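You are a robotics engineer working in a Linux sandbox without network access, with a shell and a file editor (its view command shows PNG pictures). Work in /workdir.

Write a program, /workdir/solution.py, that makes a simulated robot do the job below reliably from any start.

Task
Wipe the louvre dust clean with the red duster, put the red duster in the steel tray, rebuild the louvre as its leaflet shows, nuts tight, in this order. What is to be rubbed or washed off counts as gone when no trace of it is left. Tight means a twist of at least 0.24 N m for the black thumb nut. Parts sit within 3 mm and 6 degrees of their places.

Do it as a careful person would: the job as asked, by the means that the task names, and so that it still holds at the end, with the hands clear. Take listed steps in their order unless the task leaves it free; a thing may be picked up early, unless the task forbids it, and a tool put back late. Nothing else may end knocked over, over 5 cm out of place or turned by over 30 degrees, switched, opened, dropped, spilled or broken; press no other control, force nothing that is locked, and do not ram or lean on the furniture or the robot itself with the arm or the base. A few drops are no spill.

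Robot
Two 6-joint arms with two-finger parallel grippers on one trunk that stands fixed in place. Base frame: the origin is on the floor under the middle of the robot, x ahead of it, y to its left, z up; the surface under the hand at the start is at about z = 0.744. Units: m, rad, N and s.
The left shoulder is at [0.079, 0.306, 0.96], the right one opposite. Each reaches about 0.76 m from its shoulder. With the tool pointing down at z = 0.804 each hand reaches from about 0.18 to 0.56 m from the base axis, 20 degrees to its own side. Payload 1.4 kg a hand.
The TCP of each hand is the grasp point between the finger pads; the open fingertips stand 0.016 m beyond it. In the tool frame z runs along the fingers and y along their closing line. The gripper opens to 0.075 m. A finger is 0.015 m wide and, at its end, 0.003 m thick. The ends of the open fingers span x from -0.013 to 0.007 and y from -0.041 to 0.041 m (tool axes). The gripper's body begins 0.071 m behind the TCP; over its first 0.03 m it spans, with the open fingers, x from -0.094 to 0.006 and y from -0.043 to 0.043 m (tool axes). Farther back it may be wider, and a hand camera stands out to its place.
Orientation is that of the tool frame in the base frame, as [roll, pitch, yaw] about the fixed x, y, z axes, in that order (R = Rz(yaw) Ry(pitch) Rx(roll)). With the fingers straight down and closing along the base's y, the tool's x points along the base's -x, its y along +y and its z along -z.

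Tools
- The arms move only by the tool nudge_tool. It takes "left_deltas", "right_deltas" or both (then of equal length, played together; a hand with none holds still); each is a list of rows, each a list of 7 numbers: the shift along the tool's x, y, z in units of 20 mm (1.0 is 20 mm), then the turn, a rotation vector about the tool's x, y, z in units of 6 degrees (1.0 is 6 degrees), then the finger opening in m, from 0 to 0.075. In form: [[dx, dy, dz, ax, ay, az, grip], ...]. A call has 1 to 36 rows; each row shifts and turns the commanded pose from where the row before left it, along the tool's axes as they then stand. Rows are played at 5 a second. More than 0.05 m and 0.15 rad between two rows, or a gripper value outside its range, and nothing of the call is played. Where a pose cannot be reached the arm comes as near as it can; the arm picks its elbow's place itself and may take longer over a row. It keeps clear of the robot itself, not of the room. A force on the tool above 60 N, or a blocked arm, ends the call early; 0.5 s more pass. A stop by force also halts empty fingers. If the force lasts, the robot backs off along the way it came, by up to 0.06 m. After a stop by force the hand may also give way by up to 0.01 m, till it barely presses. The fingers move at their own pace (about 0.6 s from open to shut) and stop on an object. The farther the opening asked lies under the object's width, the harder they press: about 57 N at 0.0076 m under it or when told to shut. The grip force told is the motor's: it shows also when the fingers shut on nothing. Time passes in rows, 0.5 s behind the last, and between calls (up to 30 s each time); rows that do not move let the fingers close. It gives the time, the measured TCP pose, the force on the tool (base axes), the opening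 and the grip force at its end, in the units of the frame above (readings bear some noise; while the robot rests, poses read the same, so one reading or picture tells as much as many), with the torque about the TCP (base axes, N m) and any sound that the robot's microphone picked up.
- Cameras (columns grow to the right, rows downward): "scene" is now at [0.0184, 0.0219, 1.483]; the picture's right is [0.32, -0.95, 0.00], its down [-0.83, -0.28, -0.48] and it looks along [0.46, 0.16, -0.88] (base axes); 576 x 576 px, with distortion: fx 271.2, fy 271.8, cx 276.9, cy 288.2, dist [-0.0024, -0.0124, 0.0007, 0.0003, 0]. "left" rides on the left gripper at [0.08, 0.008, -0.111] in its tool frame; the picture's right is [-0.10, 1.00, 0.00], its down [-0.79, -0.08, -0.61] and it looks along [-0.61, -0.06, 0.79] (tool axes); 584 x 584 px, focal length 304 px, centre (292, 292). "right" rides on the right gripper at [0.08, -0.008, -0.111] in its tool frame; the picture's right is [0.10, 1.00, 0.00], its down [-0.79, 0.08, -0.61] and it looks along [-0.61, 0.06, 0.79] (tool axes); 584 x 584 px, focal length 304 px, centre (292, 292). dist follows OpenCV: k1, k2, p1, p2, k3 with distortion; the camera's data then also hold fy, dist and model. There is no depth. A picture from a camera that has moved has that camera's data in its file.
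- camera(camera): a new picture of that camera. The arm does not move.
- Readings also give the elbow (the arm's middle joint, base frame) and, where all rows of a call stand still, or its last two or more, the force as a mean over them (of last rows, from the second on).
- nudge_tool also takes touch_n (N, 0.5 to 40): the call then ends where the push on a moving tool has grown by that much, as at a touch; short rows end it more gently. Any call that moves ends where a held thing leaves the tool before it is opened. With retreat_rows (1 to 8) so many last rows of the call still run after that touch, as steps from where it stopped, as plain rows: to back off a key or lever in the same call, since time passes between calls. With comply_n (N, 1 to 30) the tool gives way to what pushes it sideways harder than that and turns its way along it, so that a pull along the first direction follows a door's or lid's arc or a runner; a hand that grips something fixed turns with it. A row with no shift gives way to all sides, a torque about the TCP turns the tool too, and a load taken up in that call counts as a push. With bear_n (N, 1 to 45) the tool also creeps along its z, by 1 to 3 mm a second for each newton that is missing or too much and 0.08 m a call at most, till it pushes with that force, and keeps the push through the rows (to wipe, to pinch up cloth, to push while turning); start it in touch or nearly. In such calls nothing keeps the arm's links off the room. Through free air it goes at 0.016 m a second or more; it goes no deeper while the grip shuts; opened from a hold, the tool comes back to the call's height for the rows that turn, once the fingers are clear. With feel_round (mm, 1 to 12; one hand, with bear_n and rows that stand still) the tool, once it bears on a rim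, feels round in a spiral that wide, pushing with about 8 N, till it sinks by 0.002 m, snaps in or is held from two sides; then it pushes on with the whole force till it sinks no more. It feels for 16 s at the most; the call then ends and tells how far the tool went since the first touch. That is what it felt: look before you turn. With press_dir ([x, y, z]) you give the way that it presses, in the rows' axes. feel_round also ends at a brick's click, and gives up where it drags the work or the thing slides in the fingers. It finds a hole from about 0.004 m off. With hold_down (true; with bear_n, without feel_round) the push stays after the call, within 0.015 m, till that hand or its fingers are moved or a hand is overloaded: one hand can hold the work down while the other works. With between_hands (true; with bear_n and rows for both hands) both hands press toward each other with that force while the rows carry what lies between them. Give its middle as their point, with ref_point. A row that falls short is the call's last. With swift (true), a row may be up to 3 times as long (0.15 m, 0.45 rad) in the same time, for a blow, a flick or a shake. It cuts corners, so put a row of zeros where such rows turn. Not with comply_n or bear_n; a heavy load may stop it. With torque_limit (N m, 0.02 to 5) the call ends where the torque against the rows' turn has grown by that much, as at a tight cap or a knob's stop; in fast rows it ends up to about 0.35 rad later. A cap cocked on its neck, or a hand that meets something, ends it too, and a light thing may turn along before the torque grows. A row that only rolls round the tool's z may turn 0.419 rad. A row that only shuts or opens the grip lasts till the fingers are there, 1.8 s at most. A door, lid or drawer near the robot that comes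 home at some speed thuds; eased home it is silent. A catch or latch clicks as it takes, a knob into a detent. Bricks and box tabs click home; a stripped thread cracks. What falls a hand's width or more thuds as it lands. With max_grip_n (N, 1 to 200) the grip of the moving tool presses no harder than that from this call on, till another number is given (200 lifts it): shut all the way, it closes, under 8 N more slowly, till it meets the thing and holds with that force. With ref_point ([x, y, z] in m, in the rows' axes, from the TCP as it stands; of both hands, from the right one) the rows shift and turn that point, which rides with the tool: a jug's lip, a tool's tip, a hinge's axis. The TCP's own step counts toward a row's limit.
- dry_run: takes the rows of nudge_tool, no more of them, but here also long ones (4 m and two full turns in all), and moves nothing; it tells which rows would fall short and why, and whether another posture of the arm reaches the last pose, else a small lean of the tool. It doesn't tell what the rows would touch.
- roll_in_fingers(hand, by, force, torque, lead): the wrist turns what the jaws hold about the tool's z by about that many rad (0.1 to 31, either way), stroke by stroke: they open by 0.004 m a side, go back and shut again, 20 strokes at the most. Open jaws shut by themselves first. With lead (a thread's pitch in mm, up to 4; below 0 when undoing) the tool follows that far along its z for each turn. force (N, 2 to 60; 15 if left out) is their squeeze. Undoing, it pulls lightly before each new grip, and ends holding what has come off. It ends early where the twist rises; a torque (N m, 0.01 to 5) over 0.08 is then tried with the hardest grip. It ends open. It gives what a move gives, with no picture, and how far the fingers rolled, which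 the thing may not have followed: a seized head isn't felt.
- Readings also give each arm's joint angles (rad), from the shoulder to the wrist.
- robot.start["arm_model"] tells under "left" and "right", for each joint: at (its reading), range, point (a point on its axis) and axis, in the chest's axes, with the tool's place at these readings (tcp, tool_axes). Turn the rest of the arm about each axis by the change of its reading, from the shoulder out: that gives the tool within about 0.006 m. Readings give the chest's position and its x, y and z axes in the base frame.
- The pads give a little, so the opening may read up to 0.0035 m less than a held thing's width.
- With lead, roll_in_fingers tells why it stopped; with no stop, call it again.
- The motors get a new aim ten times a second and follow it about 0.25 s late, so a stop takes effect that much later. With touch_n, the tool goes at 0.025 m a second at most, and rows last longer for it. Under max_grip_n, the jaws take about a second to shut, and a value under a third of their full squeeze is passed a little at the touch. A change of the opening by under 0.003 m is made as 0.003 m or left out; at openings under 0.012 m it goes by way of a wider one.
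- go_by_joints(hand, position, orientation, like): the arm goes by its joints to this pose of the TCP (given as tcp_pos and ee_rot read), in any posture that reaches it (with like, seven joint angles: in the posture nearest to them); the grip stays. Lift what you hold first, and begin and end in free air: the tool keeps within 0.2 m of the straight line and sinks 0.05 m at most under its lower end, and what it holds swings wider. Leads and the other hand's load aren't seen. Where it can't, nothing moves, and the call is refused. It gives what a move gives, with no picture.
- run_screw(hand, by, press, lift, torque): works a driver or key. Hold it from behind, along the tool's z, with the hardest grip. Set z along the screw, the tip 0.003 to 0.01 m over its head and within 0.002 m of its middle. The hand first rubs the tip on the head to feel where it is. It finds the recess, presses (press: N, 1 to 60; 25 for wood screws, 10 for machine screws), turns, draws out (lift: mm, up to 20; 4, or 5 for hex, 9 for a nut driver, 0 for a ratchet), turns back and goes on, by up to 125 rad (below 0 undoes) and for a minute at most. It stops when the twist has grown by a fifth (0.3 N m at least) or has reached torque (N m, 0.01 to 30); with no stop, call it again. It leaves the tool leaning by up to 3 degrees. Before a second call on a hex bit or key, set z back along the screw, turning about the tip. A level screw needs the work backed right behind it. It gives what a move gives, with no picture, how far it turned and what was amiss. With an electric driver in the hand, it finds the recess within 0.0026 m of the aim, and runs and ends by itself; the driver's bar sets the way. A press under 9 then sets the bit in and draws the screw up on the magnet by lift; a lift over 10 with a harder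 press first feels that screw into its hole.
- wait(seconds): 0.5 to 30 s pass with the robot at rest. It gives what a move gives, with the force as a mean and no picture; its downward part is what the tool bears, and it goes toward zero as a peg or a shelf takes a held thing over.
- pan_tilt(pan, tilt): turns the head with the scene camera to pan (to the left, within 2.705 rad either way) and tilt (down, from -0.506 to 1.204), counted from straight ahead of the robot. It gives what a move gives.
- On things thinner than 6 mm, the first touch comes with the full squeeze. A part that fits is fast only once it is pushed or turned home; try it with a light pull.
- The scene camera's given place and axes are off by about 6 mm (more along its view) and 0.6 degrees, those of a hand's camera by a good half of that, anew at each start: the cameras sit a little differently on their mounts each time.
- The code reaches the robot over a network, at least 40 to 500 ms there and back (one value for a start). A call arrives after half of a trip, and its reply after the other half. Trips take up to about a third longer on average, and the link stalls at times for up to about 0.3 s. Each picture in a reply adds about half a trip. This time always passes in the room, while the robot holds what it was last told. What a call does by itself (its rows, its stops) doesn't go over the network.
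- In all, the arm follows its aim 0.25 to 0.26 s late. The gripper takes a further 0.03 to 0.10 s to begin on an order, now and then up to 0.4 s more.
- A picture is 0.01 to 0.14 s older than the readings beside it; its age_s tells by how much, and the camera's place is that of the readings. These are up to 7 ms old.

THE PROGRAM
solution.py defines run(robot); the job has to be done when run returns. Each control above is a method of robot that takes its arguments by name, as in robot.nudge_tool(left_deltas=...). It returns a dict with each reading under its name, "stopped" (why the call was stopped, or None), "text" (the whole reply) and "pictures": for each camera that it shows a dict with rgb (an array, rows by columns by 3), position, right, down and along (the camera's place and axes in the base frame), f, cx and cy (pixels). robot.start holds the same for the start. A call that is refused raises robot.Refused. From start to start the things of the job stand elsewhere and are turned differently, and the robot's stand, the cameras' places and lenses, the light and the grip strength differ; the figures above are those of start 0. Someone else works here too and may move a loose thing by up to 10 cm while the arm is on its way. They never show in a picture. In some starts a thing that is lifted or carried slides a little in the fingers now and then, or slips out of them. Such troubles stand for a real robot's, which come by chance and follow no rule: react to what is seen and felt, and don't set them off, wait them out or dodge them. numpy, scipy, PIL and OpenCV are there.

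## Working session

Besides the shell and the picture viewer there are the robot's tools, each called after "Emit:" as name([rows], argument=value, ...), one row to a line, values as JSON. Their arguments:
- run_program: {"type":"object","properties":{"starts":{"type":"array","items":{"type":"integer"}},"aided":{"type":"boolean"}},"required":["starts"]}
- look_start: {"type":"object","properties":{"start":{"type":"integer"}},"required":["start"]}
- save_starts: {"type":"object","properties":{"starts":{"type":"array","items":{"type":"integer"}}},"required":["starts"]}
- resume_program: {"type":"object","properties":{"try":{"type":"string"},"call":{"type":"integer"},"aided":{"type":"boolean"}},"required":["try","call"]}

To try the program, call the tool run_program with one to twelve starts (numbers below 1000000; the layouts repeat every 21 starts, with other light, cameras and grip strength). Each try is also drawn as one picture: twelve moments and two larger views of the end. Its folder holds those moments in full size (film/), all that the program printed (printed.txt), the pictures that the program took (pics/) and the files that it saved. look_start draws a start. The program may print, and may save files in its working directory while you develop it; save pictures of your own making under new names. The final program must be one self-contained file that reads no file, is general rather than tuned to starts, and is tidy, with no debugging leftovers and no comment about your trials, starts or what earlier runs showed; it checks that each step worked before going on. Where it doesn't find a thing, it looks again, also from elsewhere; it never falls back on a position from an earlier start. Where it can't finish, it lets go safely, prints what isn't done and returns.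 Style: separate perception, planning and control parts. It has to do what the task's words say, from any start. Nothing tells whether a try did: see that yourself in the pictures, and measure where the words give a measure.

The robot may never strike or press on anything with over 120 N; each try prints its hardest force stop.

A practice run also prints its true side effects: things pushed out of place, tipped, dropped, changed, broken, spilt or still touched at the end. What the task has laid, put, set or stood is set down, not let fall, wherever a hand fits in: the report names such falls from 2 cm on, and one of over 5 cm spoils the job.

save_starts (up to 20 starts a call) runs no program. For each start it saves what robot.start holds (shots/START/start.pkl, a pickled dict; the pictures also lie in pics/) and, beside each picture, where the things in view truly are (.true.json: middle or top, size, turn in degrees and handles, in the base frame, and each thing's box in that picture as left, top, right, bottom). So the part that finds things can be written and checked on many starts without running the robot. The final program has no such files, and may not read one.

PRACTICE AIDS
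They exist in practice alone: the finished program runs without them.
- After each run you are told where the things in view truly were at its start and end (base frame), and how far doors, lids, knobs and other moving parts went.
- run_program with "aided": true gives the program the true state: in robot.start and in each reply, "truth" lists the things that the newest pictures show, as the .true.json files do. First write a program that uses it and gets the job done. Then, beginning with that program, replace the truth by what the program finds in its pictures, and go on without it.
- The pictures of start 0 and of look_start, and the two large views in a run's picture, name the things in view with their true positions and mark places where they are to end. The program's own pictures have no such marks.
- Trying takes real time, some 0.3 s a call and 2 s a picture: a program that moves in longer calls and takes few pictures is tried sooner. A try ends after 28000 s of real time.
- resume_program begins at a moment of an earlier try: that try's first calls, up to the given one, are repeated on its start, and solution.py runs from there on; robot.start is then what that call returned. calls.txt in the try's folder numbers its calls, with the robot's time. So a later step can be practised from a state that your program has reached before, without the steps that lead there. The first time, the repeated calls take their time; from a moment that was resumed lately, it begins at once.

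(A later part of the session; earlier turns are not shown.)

View /workdir/v/a.png

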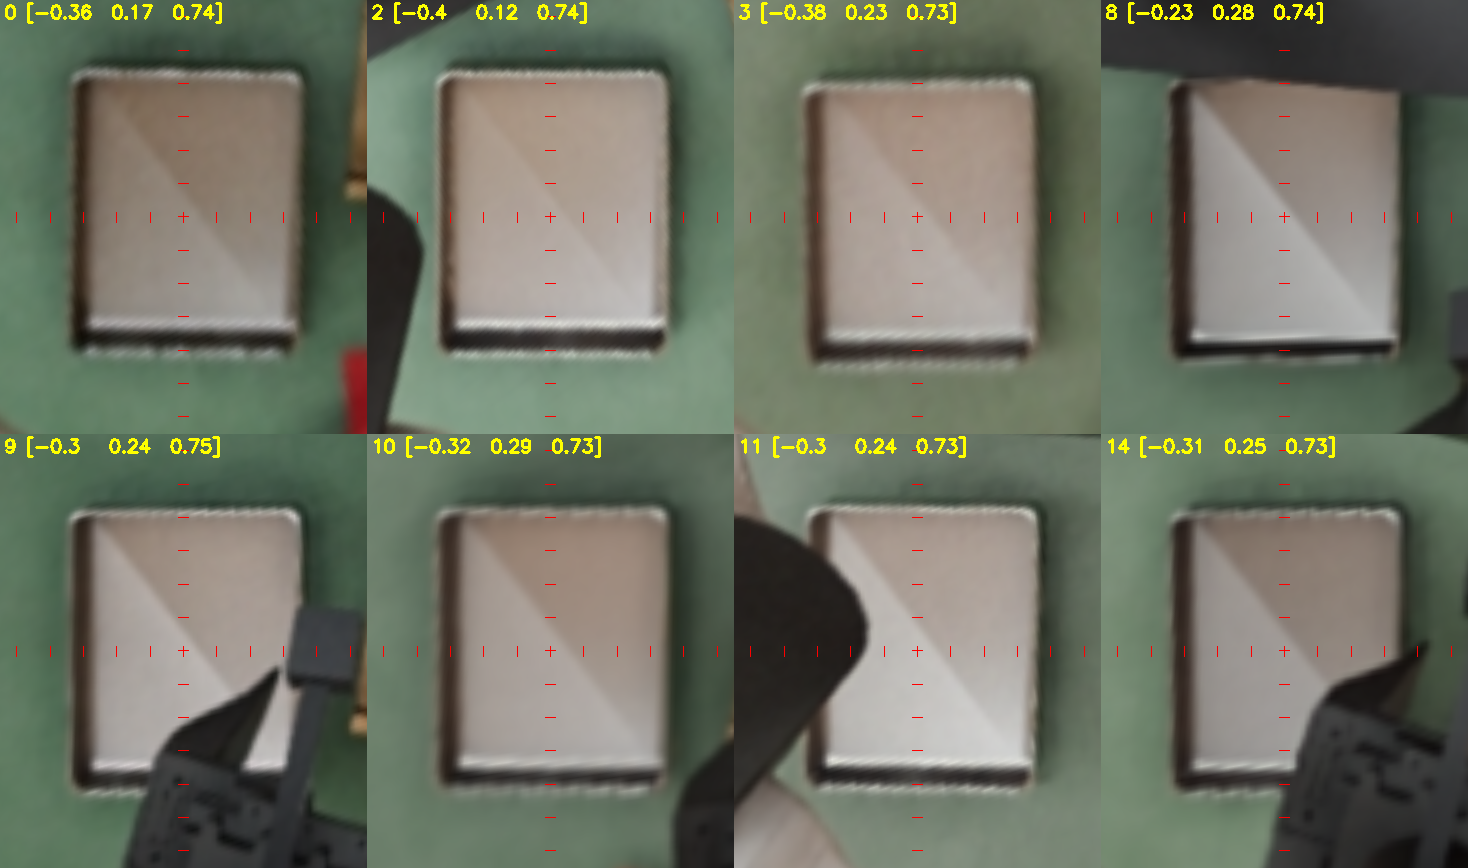

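```bash
cd /workdir && python - <<'E'
s=open('src/50_finding.py').read()
s=s[:s.index('class Search:')]+'''class Search:
    """How one kind of part is looked for: by its colour in a top view first, then by its edges."""

    def __init__(self, part, colour, least, level, count, step, border, yaws):
        self.part, self.colour, self.least, self.level, self.count = part, colour, least, level * MM, count
        self.step, self.yaws = step * MM, yaws * DEG
        length, width = part.size[:2] / 2 / MM
        self.inside = [(-length, length, -width, width)]
        self.around = [(-length - border, length + border, -width - border, width + border)]
        self.apart = (1.6 * length, max(1.6 * width, 12))

    def overlap(self, place, other):
        return (np.abs(place_of(inv(place) @ other)[:2]) < np.array(self.apart) * MM).all()

    def rough_places(self, picture, area):
        view = TopView(picture, self.level, area, 4 * self.step)
        if not view.seen.any():
            return []
        cells, reach = view.points[view.seen][:, :2], self.part.size[0] / 4 + 0.01
        low, high = np.maximum(cells.min(0) - reach, area[::2]), np.minimum(cells.max(0) + reach, area[1::2])
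        view = TopView(picture, self.level, np.c_[low, high].ravel(), self.step)
        return view.matches(picture.colour(self.colour), self.inside, self.around, self.yaws, self.least, self.apart, self.count + 3)

    def fits(self, picture, area):
        """All such parts within an area, the plainest first."""
        doubt = spread((0.1, 0.1, 1.2), (2 + 25 * self.part.size[0], 2 + self.step / MM / 2, 1))
        fits = [Fit(picture, self.part, place, doubt) for place in self.rough_places(picture, area)]
        found = []
        for fit in sorted(filter(self.holds, fits), key=lambda fit: -fit.matched):
            if not any(self.overlap(other.place, fit.place) for other in found):
                found.append(fit)
        return found[:self.count]

    def holds(self, fit):
        """Whether a fit shows enough of the part's edges, and the part's colour all along it."""
        if fit.seen < 0.45 * fit.total or fit.share < 0.5:
            return False
        points = apply(fit.place, np.stack(grid(np.linspace(-0.4, 0.4, 24), (-0.2, 0.2), [0]), -1) * self.part.size)
        shares = [fit.picture.share_of(self.colour, piece) for piece in np.split(points, 4)]
        shares = [share for share in shares if share is not None]
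        return len(shares) > 1 and np.mean(shares) > self.least and min(shares) > 0.25 * np.mean(shares)


SEARCHES = {search.part: search for search in (
    Search(STRIP, "blue", 0.3, level=-18, count=2, step=4, border=14, yaws=span(40, 2)),
    Search(VANE, "beige", 0.1, level=-2.5, count=9, step=2, border=6, yaws=span(30, 1.5)),
    Search(BAR, "grey", 0.25, level=-20, count=1, step=3, border=22, yaws=np.arange(0, 180, 2)),
    Search(NUT, "black", 0.25, level=-23, count=4, step=2, border=12, yaws=np.zeros(1)))}


def find_tray(picture, area):
    """The tray's pose, or None. Of all that has its size, it alone is smooth inside."""
    view = TopView(picture, TABLE + 0.012, area, 0.004)
    length, width = TRAY.size[:2] / 2 / MM
    roughness = norm(np.dstack(np.gradient(np.log(cv2.GaussianBlur(view.read(picture.tone("light")), (0, 0), 0.7) + 10))))
    for place in view.matches(picture.colour("steel"), [(-length, length, -width, width)],
                              [(-length - 16, length + 16, -width - 16, width + 16)], span(88, 4) * DEG, 0.3, (100, 100), 4):
        floor = (np.abs(apply(inv(place), view.points)[..., :2]) < 0.3 * TRAY.size[:2]).all(-1)
        if view.seen[floor].mean() > 0.6 and np.median(roughness[floor & view.seen]) < 0.04:
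            return raised(place, TABLE + TRAY.size[2] - view.z)
    return None


def find_duster(picture, area):
    """The points of the table that the duster covers and how far each lies from its hem, or None."""
    view = TopView(picture, TABLE + 0.015, area, 0.004)
    red = largest_patch(closed(opened((view.read(picture.colour("red")) > 0.5) & view.seen, 3), 5))
    if red.sum() * view.step ** 2 < 0.004:
        return None
    return view.points[red], ndimage.distance_transform_edt(ndimage.binary_fill_holes(red))[red] * view.step


BAND = np.stack(grid(np.arange(123, 151, 1.5), np.arange(-102, 103, 1.5), [0]), -1) * MM
BAND = BAND[np.abs(BAND[:, 1]) < 0.085 + 0.7 * (BAND[:, 0] - 0.119)]


def dust_in(picture):
    """For each point of the blue band: whether it is seen steeply enough to judge it, and whether it is dusty."""
    pixels = picture.project(BAND)
    near_duster = cv2.dilate(opened(picture.colour("red") > 0.3, 3).astype(np.float32), np.ones((15, 15)))
    steep = picture.eye[2] > 0.6 * norm(picture.eye - BAND)
    seen = picture.shows(BAND) & steep & (picture.read(near_duster, pixels) == 0)
    if seen.sum() < 60:
        return seen & False, seen & False
    tan = picture.read(cv2.GaussianBlur(-hue_of(picture).sum(2), (0, 0), 1.5), pixels)
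    return seen, seen & (tan > min(np.percentile(tan[seen], 40) + 0.2, -0.12))
'''
a=s.index('def soft(');b=s.index('class Search:')
s=s[:a]+s[b:]
open('src/50_finding.py','w').write(s)
s=open('src/30_pictures.py').read()
s=s.replace('''    @property
    def eye(self):''','''    def colour(self, name):
        if "colours" not in self.tones:
            self.tones["colours"] = colours_of(self)
        return self.tones["colours"][name]

    def share_of(self, colour, points):
        """How much of a colour there is at those of the points that show; None if few of them do."""
        seen = self.shows(points)
        return self.read(self.colour(colour), self.project(points[seen])).mean() if seen.mean() > 0.3 else None

    @property
    def eye(self):''')
s=s.replace('''    def shows(self''','''    def without(self, boxes, margin=1):
        """The same picture with these blocks blanked out."""
        other = copy.copy(self)
        other.blind = self.blind.copy()
        other.cover([box.corners() for box in boxes], margin)
        return other

    def shows(self''')
s=s.replace('''class Fit:
''','''def soft(value, low, high):
    return np.clip((value - low) / (high - low), 0, 1)


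def colours_of(picture):
    """How much each pixel looks like the table, or like one of the things on it."""
    green_red, blue_green, light = (picture.tone(name) for name in ("green over red", "blue over green", "light"))
    table = soft(np.minimum(green_red, -blue_green), 0.04, 0.1)
    bare = (table > 0.9) & (picture.blind == 0)
    light = light / float(np.percentile(light[bare], 65) if bare.sum() > 500 else 100)
    red = soft(-green_red, 0.45, 0.7) * soft(blue_green, -0.42, -0.3)
    blue = soft(blue_green, 0.07, 0.17) * soft(green_red, -0.15, -0.05)
    wood = soft(-blue_green, 0.22, 0.32) * soft(-green_red, 0.08, 0.18)
    plain = (1 - table) * soft(-np.hypot(green_red, blue_green), -0.3, -0.2)
    steel = (1 - table) * (1 - red) * (1 - blue)
    return {"table": table, "red": red, "blue": blue, "steel": steel, "beige": steel * (1 - wood) * soft(light, 0.7, 2.0),
            "black": plain * (1 - blue) * soft(-light, -0.85, -0.55),
            "grey": plain * soft(light, 0.35, 0.6) * soft(green_red, -0.12, -0.05)}


class Fit:
''')
open('src/30_pictures.py','w').write(s)
s=open('src/10_geometry.py').read().replace("import itertools","import copy\nimport itertools");open('src/10_geometry.py','w').write(s)
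s=open('src/20_shapes.py').read()
s=s.replace('TRAY = Part("tray", ["not green"], (158, 128, 20))','TRAY = Part("tray", [], (170, 140, 22))\nDUSTER = Part("duster", [], (130, 130, 35))')
s=s.replace("holes=(), creases=False):","holes=(), creases=False, stand=()):").replace("        self.rim = ring_of(rect","        self.stand = np.array(stand) * MM\n        self.rim = ring_of(rect")
s=s.replace('creases=True)','creases=True,\n            stand=[(-57, -15, 14, 58), (57, -15, 14, 58), (0, -27, 128, 58)])').replace('holes=[(-148.5, 4), (148.5, 4)])','holes=[(-148.5, 4), (148.5, 4)],\n             stand=[(-100, -6, 16, 60), (100, -6, 16, 60), (0, -13, 200, 60)])')
s=s.replace('''    def skin(self):''','''    def stand_under(self, place):
        """Blocks for the rack that the part stands in; each is given by its x, its top, its length and width."""
        return [Box(place @ pose([x, 0, top]), (length, width, place[2, 3] + top - TABLE)) for x, top, length, width in self.stand]

    def skin(self):''',1)
open('src/20_shapes.py','w').write(s)
s=open('src/60_room.py').read()
s=s.replace("self.part, self.place, self.fitted = part, place, False","self.part, self.place, self.fitted = part, place, False\n        self.stand = part.stand_under(place)")
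s=s.replace("self.leaflet, self.idle_arm, self.holders, self.things = [], [], [], []","self.leaflet, self.idle_arm, self.things, self.held = [], [], [], None")
s=s.replace('''        loose = [thing.box() for thing in self.things if thing not in without]
        return self.tall_blocks() + FRAME_BLOCKS + STUD_BLOCKS + FRAME_FEET + self.holders + loose
''','''        return self.tall_blocks() + self.low_blocks(without)

    def low_blocks(self, without=()):
        loose = [thing.box() for thing in self.things if thing not in without and thing is not self.held]
        return FRAME_BLOCKS + STUD_BLOCKS + FRAME_FEET + loose + [box for thing in self.things for box in thing.stand]

    def all_but(self, part):
        """Blocks for all on the table that is known not to be a loose part of this kind."""
        others = [thing for thing in self.things if (thing.part is not part or thing.fitted) and thing.part is not DUSTER]
        stands = [box for thing in others if thing.part is not part for box in thing.stand]
        return FRAME_BLOCKS + STUD_BLOCKS + FRAME_FEET + self.leaflet + stands + [thing.box(0.002) for thing in others]

    def area_round(self, point, reach):
        return np.clip(np.repeat(point[:2], 2) + reach * np.array([-1, 1, -1, 1]), np.repeat(self.table[::2], 2), np.repeat(self.table[1::2], 2))
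''')
open('src/60_room.py','w').write(s)
s=open('src/80_cell.py').read()
s=s.replace("self.scene_whites, self.held = [], None","self.scene_whites = []").replace("if thing.place[2, 3] > -0.005]","if thing.fitted]")
s+='''
    def take_stock(self, picture, parts, area=None):
        """Puts what a picture shows of these kinds of things in place of what was known of them there."""
        room = self.room
        area = room.table if area is None else area
        for part in parts:
            view = picture if part is DUSTER else picture.without(room.all_but(part))
            found = things_in(view, part, area)
            for old in room.all_of(part):
                points = apply(old.place, part.skin())
                in_sight = (view.shows(points) & (points[:, :2] > area[::2]).all(1) & (points[:, :2] < area[1::2]).all(1)).mean()
                if in_sight > 0.85 or any(new.is_same_as(old) for new in found):
                    room.things.remove(old)
            room.things += found
'''
open('src/80_cell.py','w').write(s)
s=open('src/60_room.py').read()
a=s.index('class Thing:');b=s.index('class Room:');th=s[a:b];open('src/60_room.py','w').write(s[:a]+s[b:])
open('src/50_finding.py','a').write('\n\n'+th.rstrip()+'''

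    def is_same_as(self, other):
        search = SEARCHES.get(self.part)
        return search is None or search.count == 1 or search.overlap(self.place, other.place)


class Cloth(Thing):
    def __init__(self, points, hem_distances):
        super().__init__(DUSTER, pose([*points.mean(0)[:2], TABLE + DUSTER.size[2]]))
        self.points, self.hem_distances = points, hem_distances


def things_in(picture, part, area):
    if part is DUSTER:
        cloth = find_duster(picture, area)
        return [] if cloth is None else [Cloth(*cloth)]
    if part is TRAY:
        place = find_tray(picture, area)
        return [] if place is None else [Thing(TRAY, place)]
    search = SEARCHES[part]
    return [Thing(part, flat_pose(*place_of(fit.place), yaw_of(fit.place))) for fit in search.fits(picture, area)]
''')
E
cd dev && cat > t10.py <<'E'
from dv import *
class R: Refused=Exception
CO={VANE:(255,0,0),BAR:(255,255,0),STRIP:(255,128,0),NUT:(0,255,255),TRAY:(255,0,255),DUSTER:(0,0,255)}
ims=[]
for i in eval(sys.argv[1]):
    s=shot(i);r=R();r.start=s;c=Workplace(r);p=c.scene_picture(s);t0=time.time()
    c.take_stock(p,[DUSTER,TRAY,STRIP,VANE,BAR,NUT]);print(i,round(time.time()-t0,1),[len(c.room.all_of(P)) for P in(DUSTER,TRAY,STRIP,VANE,BAR,NUT)],end=' | ')
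    o=canvas(p,2,True)
    for t in c.room.things: wires(o,p,[apply(t.place,np.array(e)) for e in t.part.rim],CO[t.part],2)
    V=TopView(p,TABLE,(-0.17,0.38,-0.63,0.63),0.002);ims.append(label(p.read(o,(V.pixels+.5)*2-.5)[::-1,::-1].copy(),i))
sheet(ims,'a',3,1)
E
rm -f ../v/a.png; python t10.py "range(12)"
```

```text
0 4.2 [0, 1, 0, 3, 1, 0] | 1 3.9 [0, 0, 0, 1, 1, 3] | 2 4.5 [0, 0, 2, 7, 0, 4] | 3 4.6 [0, 1, 2, 6, 1, 4] | 4 4.4 [0, 0, 2, 5, 0, 3] | 5 4.2 [1, 0, 0, 5, 1, 4] | 6 4.0 [0, 0, 2, 9, 1, 2] | 7 4.6 [0, 0, 0, 6, 1, 3] | 8 3.8 [0, 1, 0, 1, 1, 2] | 9 4.3 [0, 1, 0, 5, 1, 3] | 10 3.9 [0, 1, 0, 2, 1, 3] | 11 4.1 [0, 0, 2, 8, 1, 4] | 
```

View /workdir/v/a.png

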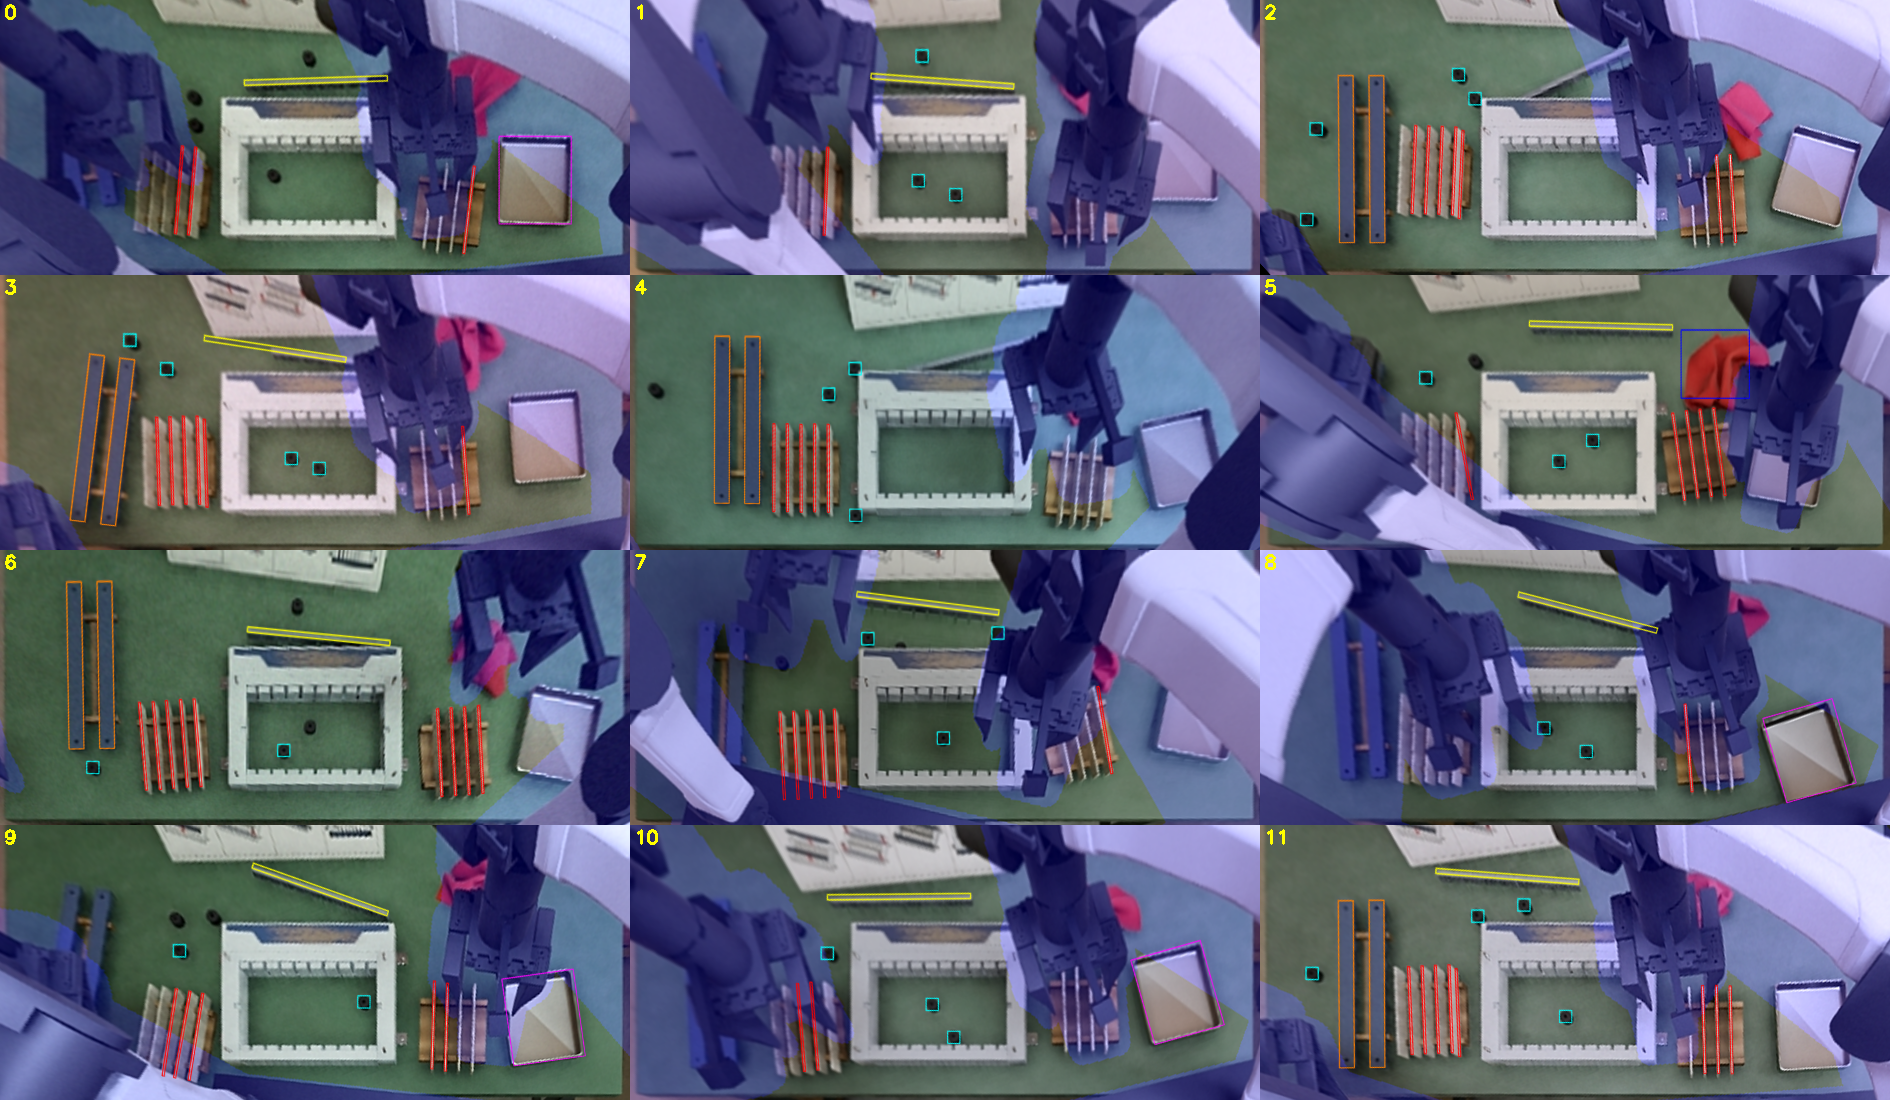

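```bash
cd /workdir && python - <<'E'
s=open('src/30_pictures.py').read()
s=s.replace('''    light = light / float(np.percentile(light[bare], 65) if bare.sum() > 500 else 100)
''','''    usual = np.percentile(light[bare], 60) if bare.sum() > 500 else 100
    weights = (bare & (light > 0.5 * usual))[::4, ::4]
    total, count = (ndimage.gaussian_filter(image * weights, 10) for image in (light[::4, ::4], np.float32(1)))
    light = light / cv2.resize(((total + 0.02 * usual) / (count + 0.02)).astype(np.float32), light.shape[::-1])
''')
s=s.replace('''"black": plain * (1 - blue) * soft(-light, -0.85, -0.55),''','''"black": soft(-light - 0.25 * table, -0.85, -0.55) * (1 - red) * (1 - 0.6 * blue) * (1 - 0.6 * wood),''')
open('src/30_pictures.py','w').write(s)
s=open('src/50_finding.py').read().replace("fit.seen < 0.45 * fit.total","fit.seen < 0.35 * fit.total");open('src/50_finding.py','w').write(s)
E
cd dev; rm -f ../v/a.png; python t10.py "[0,2,4,5,6,9,12,13,14,15,16,17,18,19,7]"
```

```text
0 4.1 [0, 1, 0, 4, 1, 4] | 2 4.3 [0, 0, 2, 7, 1, 4] | 4 4.2 [0, 0, 2, 5, 1, 4] | 5 4.0 [1, 0, 0, 6, 1, 4] | 6 4.0 [0, 0, 2, 9, 1, 4] | 9 4.3 [0, 1, 1, 7, 1, 4] | 12 4.2 [0, 0, 1, 2, 1, 4] | 13 4.4 [0, 0, 2, 9, 1, 3] | 14 3.8 [0, 1, 0, 3, 1, 3] | 15 3.3 [0, 0, 1, 7, 1, 3] | 16 3.9 [0, 0, 0, 5, 1, 4] | 17 4.3 [0, 0, 1, 2, 0, 4] | 18 3.7 [0, 0, 0, 3, 1, 4] | 19 4.2 [0, 0, 0, 4, 1, 4] | 7 4.2 [0, 0, 0, 8, 1, 4] | 
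```

View /workdir/v/a.png

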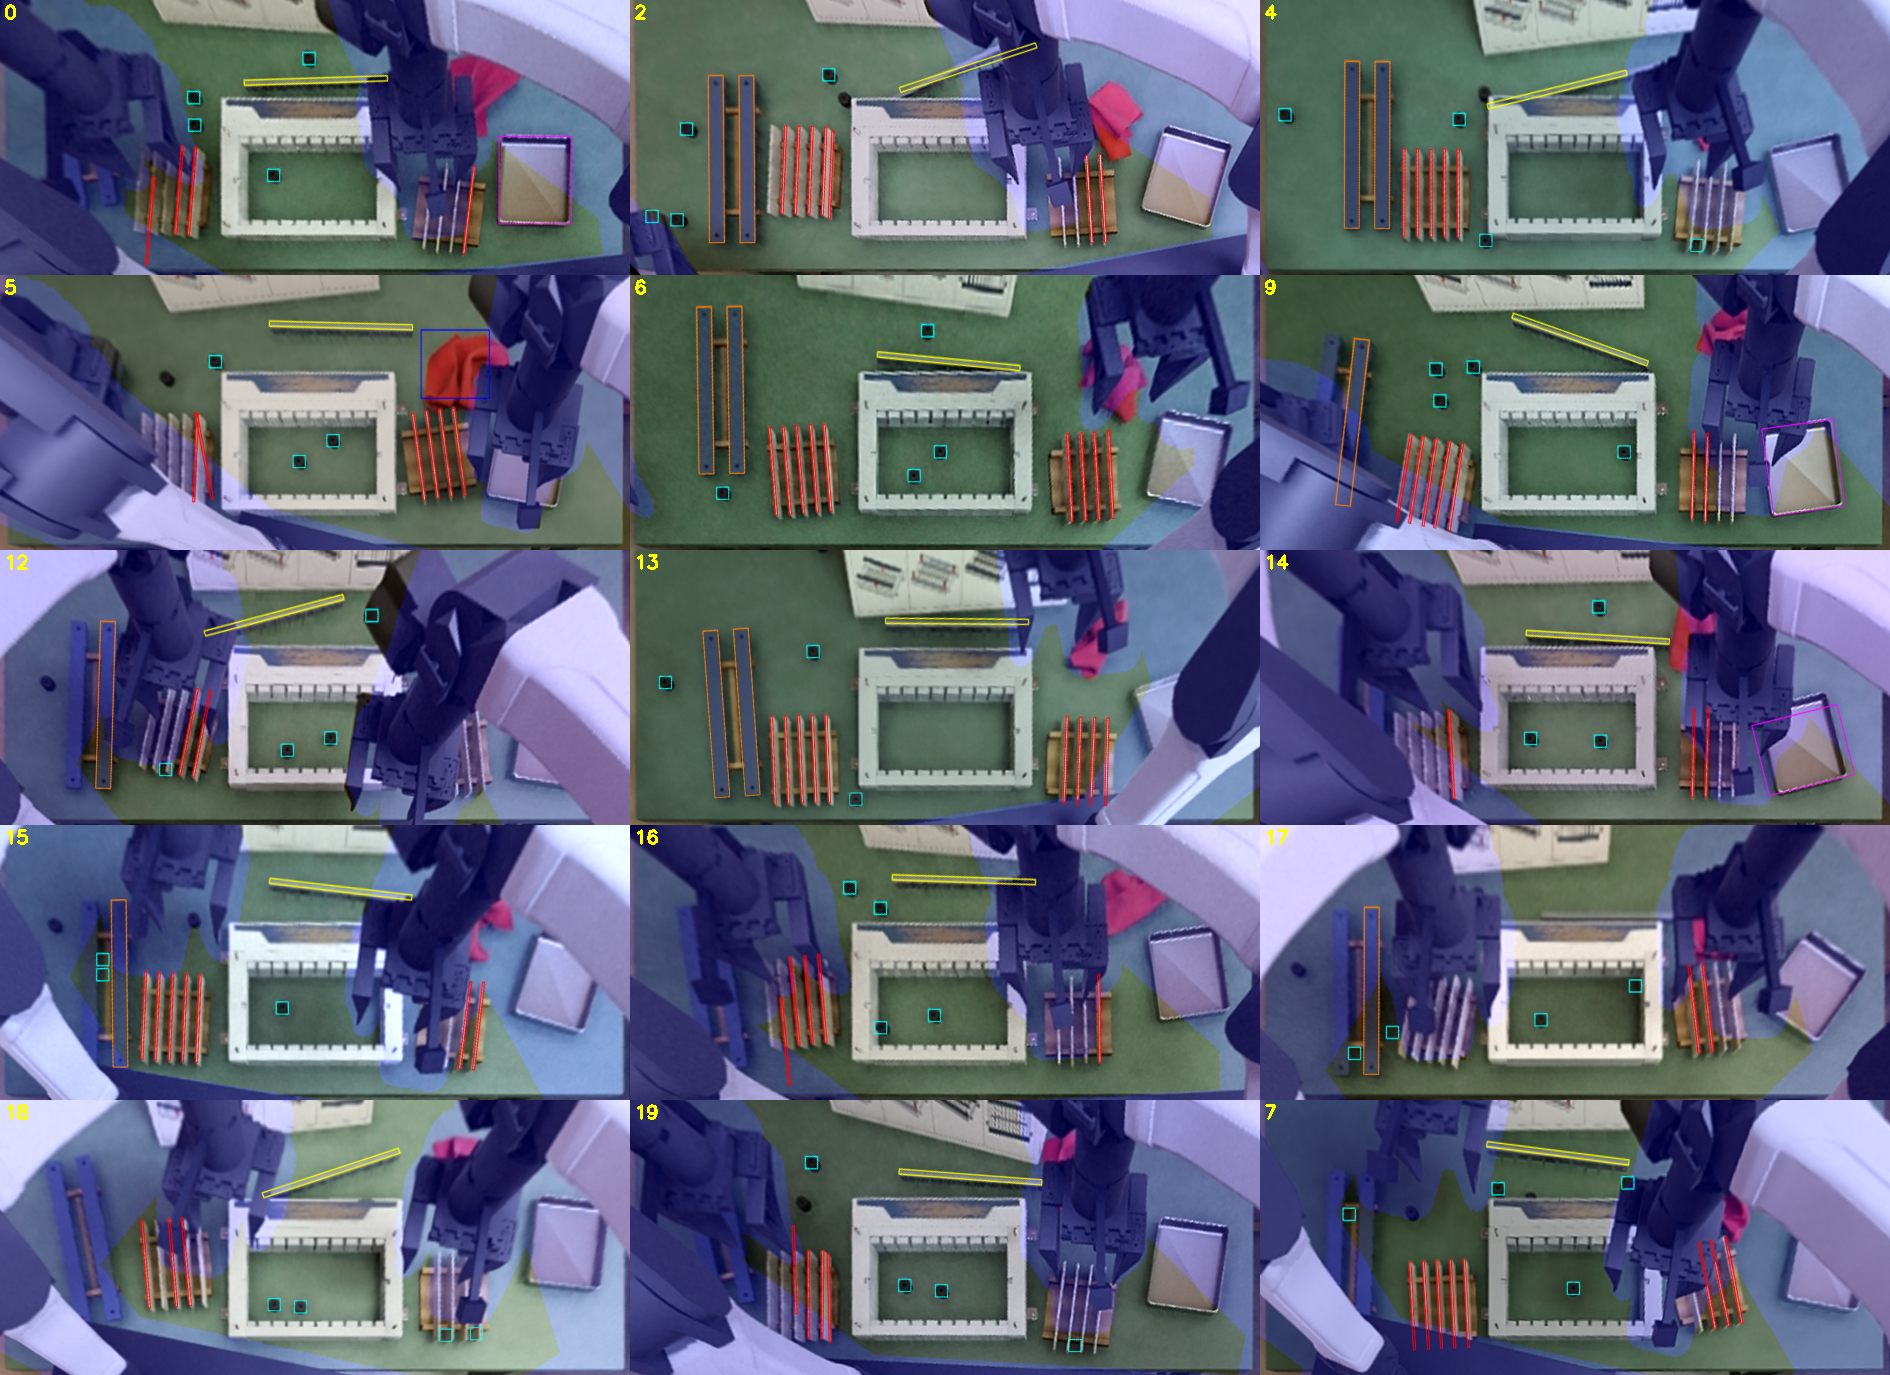

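```bash
cd /workdir && python - <<'E'
def sub(f,*pairs):
    s=open(f).read()
    for a,b in pairs:
        assert a in s,(f,a);s=s.replace(a,b)
    open(f,'w').write(s)
open('dev/ed.py','w').write('''def sub(f,*pairs):
    import glob
    f=glob.glob('/workdir/src/%s*'%f)[0] if f[0].isdigit() else '/workdir/'+f
    s=open(f).read()
    for a,b in pairs:
        assert a in s,(f,a);s=s.replace(a,b)
    open(f,'w').write(s)
def cut(f,a,b,new):
    import glob
    f=glob.glob('/workdir/src/%s*'%f)[0] if f[0].isdigit() else '/workdir/'+f
    s=open(f).read();i=s.index(a);j=s.index(b,i+1) if b else len(s);open(f,'w').write(s[:i]+new+s[j:])
''')
import sys;sys.path.insert(0,'dev');from ed import *
sub('30',("area, step, screens=()):","area, step, solids=()):"),("        self.pixels, self.seen = picture.project(self.points), picture.shows(self.points, screens)\n",
"""        self.pixels, self.seen = picture.project(self.points), picture.shows(self.points)
        self.known = np.any([self.seen] + [box.distance(self.points) < 0 for box in solids], 0)
"""),("self.read(likeness) * self.seen, self.seen.astype(np.float32)","self.read(likeness) * self.seen, self.known.astype(np.float32)"))
sub('50',("np.c_[low, high].ravel(), self.step)","np.c_[low, high].ravel(), self.step, FRAME_BLOCKS)"),
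("""        points = apply(fit.place, np.stack(grid(np.linspace(-0.4""","""        if not len(self.part.stand):
            ring = along_edges(ring_of(rectangle(*self.around[0])), 3 * MM)[0] - self.part.size[2] * UP
            green = fit.picture.share_of("table", apply(fit.place, ring))
            if green is not None and green < 0.4:
                return False
        points = apply(fit.place, np.stack(grid(np.linspace(-0.4"""),("and the part's colour all along it.","its colour all along it and the table round it."),("self.count + 3","self.count + 4"),
("def __init__(self, part, place):\n        self.part, self.place, self.fitted = part, place, False","def __init__(self, part, place, sight=1.0):\n        self.part, self.place, self.sight, self.fitted = part, place, sight, False"),
('"""A part and where it was last seen."""','"""A part, where it was last seen, and how much of it showed."""'),
("    search = SEARCHES[part]\n    return [Thing(part, flat_pose(*place_of(fit.place), yaw_of(fit.place))) for fit in search.fits(picture, area)]\n",
"""    return [Thing(part, flat_pose(*place_of(fit.place), yaw_of(fit.place)), fit.seen / fit.total)
            for fit in SEARCHES[part].fits(picture, area)]
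"""),
("    def is_same_as(self","""    @property
    def on_frame(self):
        return min(block.distance(apply(self.place, self.part.skin())).min() for block in FRAME_BLOCKS) < 0.03 and self.place[2, 3] > -0.001

    def is_same_as(self"""))
cut('80',"    def take_stock(",None,'''    def take_stock(self, picture, parts, area=None):
        """Puts what a picture shows of these kinds of things in place of what was known of them there."""
        room, fresh = self.room, []
        area = room.table if area is None else area
        for part in parts:
            view = picture if part is DUSTER else picture.without(room.all_but(part))
            known = [thing for thing in room.all_of(part) if not thing.on_frame]
            found = [new for new in things_in(view, part, area)
                     if not any(new.is_same_as(old) and new.sight < min(0.7, old.sight) for old in known)]
            for old in known:
                points = apply(old.place, part.skin())
                in_sight = view.shows(points) & (points[:, :2] > area[::2]).all(1) & (points[:, :2] < area[1::2]).all(1)
                if in_sight.mean() > 0.85 or any(new.is_same_as(old) for new in found):
                    room.things.remove(old)
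            room.things += found
            fresh += found
        return fresh

    def overview(self, parts):
        for arm in self.arms:
            self.park(arm)
        picture = self.scene_picture()
        self.take_stock(picture, parts)
        return picture

    def nearest_arm(self, point):
        return min(self.arms, key=lambda arm: norm(place_of(arm.calibration.root) - point))

    def find(self, wanted):
        """Looks until as many loose things of each kind are known as wanted: from above, then with the hands."""
        def lacking():
            return [part for part, count in wanted.items() if len(self.room.all_of(part)) < count]

        if lacking():
            picture = self.overview(lacking())
            for points in sorted(SURVEY, key=lambda points: picture.shows(points, FRAME_BLOCKS).mean()):
                if lacking():
                    arm = self.nearest_arm(points.mean(0))
                    self.use(arm)
                    self.take_stock(self.look(arm, points, nearest=0.22, gap=0.05), lacking())
''')
sub('80',("class Workplace:",'''SURVEY = [np.stack(grid(u + span(0.1, 0.025), v + span(0.125, 0.025), [TABLE]), -1)
          for u, v in ((0, 0.47), (0, 0.3), (0.24, 0.47), (0.26, 0.22), (0.26, 0), (0.26, -0.25), (0, -0.3), (0.03, -0.47))]


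class Workplace:'''),("        return picture if self.arms[0].parked else self.clear_view()\n","        if not self.arms[0].parked:\n            self.clear_view()\n"),
("        picture = self.scene_picture()\n        table, self.room.leaflet = find_furniture(picture)","        table, self.room.leaflet = find_furniture(self.scene_picture())"),
("    def park(self, arm):",'''    def travel(self, arm, tool, load=None, grip=None):
        arm.play(self.way_to(arm, arm.calibration.joints(tool), load, grip), grip)

    def park(self, arm):'''))
sub('70',("np.array(deltas).tolist()","np.round(deltas, 6).tolist()"))
sub('65',("goals[:, None] @ grip.holds(), thing","raised(goals[:, None] @ grip.holds(), 0.003), thing"),("Grip(STRIP, (76, 50, 124)","Grip(STRIP, (72, 44, 126)"),
("    @property\n    def xx","") if 0 else ("goals[there[:, best].argmin()]\n","""goals[there[:, best].argmin()]

    @property
    def tool(self):
        return self.thing.place @ self.turn @ self.hold


def best_grasp(room, arms, things, goals):
    \"\"\"The cheapest grasp of any of the things, with a preference for the arm that is at work.\"\"\"
    rolls = np.array([0, -9, 9, -18, 18] if things[0].part is BAR else [0]) * DEG
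    return min((Grasp(room, arm, thing, goals, rolls) for arm in arms for thing in things),
               key=lambda grasp: grasp.cost + 0.8 * grasp.arm.parked)


def free_spots(room, calibrations, room_needed, without=(), most=4):
    \"\"\"A few bare places on the table, well apart from each other and as handy as can be for all these arms.\"\"\"
    points = np.stack(grid(np.arange(-0.08, 0.31, 0.02), span(0.54, 0.02), [TABLE]), -1)
    blocks = room.leaflet + room.low_blocks(without) + [Box.between(-0.1, 0.1, -0.15, 0.15, TABLE, 0)]
    points = points[room.distance(points[:, None], blocks, 1.0) > room_needed]
    costs = np.max([np.abs(norm((points - place_of(calibration.root))[:, :2]) - 0.38) for calibration in calibrations], 0)
    spots = []
    for point in points[np.argsort(costs + 0.3 * norm(points))]:
        if len(spots) < most and all(norm(point - spot) > 0.06 for spot in spots):
            spots.append(point)
    return spots


def heading_to(calibration, point):
    outward = point - place_of(calibration.root)
    return np.arctan2(outward[1], outward[0])


def within_reach(calibration, tool):
    \"\"\"The pose, drawn toward the shoulder as far as it takes to reach it.\"\"\"
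    inward = -rot_about(2, heading_to(calibration, place_of(tool)))[:, 0]
    tools = shifted(tool, np.outer(np.arange(0, 0.2, 0.005), inward))
    return tools[np.argmax(calibration.kinematics.slack(calibration.rough_joints(tools)) > 0.03)]


def lookout(room, calibration, tool, shifts):
    \"\"\"The first pose, of those shifted (ahead, aside, up) from a tool pose, that the open hand can take.\"\"\"
    aside = np.cross(UP, np.cross(tool[:3, 1], UP))
    tools = shifted(tool, np.array(shifts) * MM @ [np.cross(aside, UP), aside, UP])
    fine = calibration.kinematics.slack(calibration.rough_joints(tools)) > 0.03
    fine &= room.clearance(tools, Hand.OPEN) > 0.012
    return tools[fine.argmax()] if fine.any() else raised(tool, HOVER)


class Turning:
    \"\"\"The longest stroke in which an arm can turn a nut that sits on its stud.\"\"\"

    OPENING = 0.04

    def __init__(self, room, arm, nut):
        self.arm, self.place, self.cost = arm, pose(place_of(nut.place)), np.inf
        yaws = heading_to(arm.calibration, place_of(nut.place)) + span(110, 5) * DEG
        holds = raised(GRIPS[NUT].holds(), 0.0015)
        tools = (self.place @ flat_pose(0, 0, 0, yaws))[:, None] @ holds
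        free = hand_costs(room, arm.calibration, tools, self.OPENING, [nut] + room.all_of(STRIP, fitted=True)) < 3
        for hold, tilt, column in zip(holds, Grip.TILTS, free.T):
            stroke = yaws[largest_patch(column)]
            stroke = stroke[np.abs(stroke - np.median(stroke)) < 85 * DEG] if len(stroke) else stroke
            cost = 3 / np.ptp(stroke) + 3 * tilt ** 2 if len(stroke) > 6 else np.inf
            if cost < self.cost:
                self.cost, self.hold, self.first, self.last = cost, hold, stroke[-1], stroke[0]

    def tools(self, yaws):
        return self.place @ flat_pose(0, 0, 0, yaws) @ self.hold


def on_fingertips(points, axes):
    return pose(points - axes @ [0, 0, Hand.TIP], axes)


class Pinch:
    \"\"\"The best way for an arm to pinch up the duster, as near its middle as it can.\"\"\"

    OPENING = 0.05

    def __init__(self, room, arm, cloth):
        middle, heading = place_of(cloth.place), heading_to(arm.calibration, place_of(cloth.place))
        inner = cloth.points[cloth.hem_distances >= min(0.018, 0.7 * cloth.hem_distances.max())]
        aims = middle - np.outer(np.arange(0, 0.061, 0.015), rot_about(2, heading)[:, 0])
        spots = inner[norm(inner[:, None, :2] - aims[:, :2]).argmin(0)] * [1, 1, 0] + (TABLE + 0.002) * UP
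        index, yaws, tilts = grid(range(len(spots)), heading + span(45, 15) * DEG, np.arange(0, 45, 4) * DEG)
        tools = on_fingertips(spots[index], tool_axes(yaws, tilts))
        under = [tray for tray in room.all_of(TRAY) if norm(place_of(tray.place) - middle) < 0.08]
        costs = hand_costs(room, arm.calibration, tools, self.OPENING, [cloth] + under)
        costs += 2 * tilts ** 2 + (norm((spots[index] - middle)[:, :2]) / 0.03) ** 2
        self.arm, self.cloth, self.tool, self.cost = arm, cloth, tools[costs.argmin()], costs.min()


def leaning(room, arm, points):
    \"\"\"The tool axes with which the shut fingertips get best to all these points, and their cost.\"\"\"
    points = np.array(points)
    farthest = points[norm(points - place_of(arm.calibration.root)).argmax()]
    yaws, tilts, spins = grid(heading_to(arm.calibration, farthest) + span(20, 20) * DEG, np.arange(0, 61, 5) * DEG, span(90, 45) * DEG)
    axes = tool_axes(yaws, tilts) @ rot_about(2, spins)
    costs = hand_costs(room, arm.calibration, on_fingertips(points[:, None], axes), 0.01, room.all_of(DUSTER) + room.all_of(TRAY))
    costs = costs.max(0) + 2 * tilts ** 2 + 0.3 * spins ** 2
    return axes[costs.argmin()], costs.min()
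"""))
E
cat > src/85_handling.py <<'E'


# ======================================================================================================
# Control: taking parts up and fitting them
# ======================================================================================================


class Seat:
    """How a kind of part goes into its place. Heights count in mm above where it ends."""

    def __init__(self, part, tones, clear, entry, rest=0, leads_with=0, pitch=0):
        self.part, self.tones, self.pitch = part, tones, pitch * DEG
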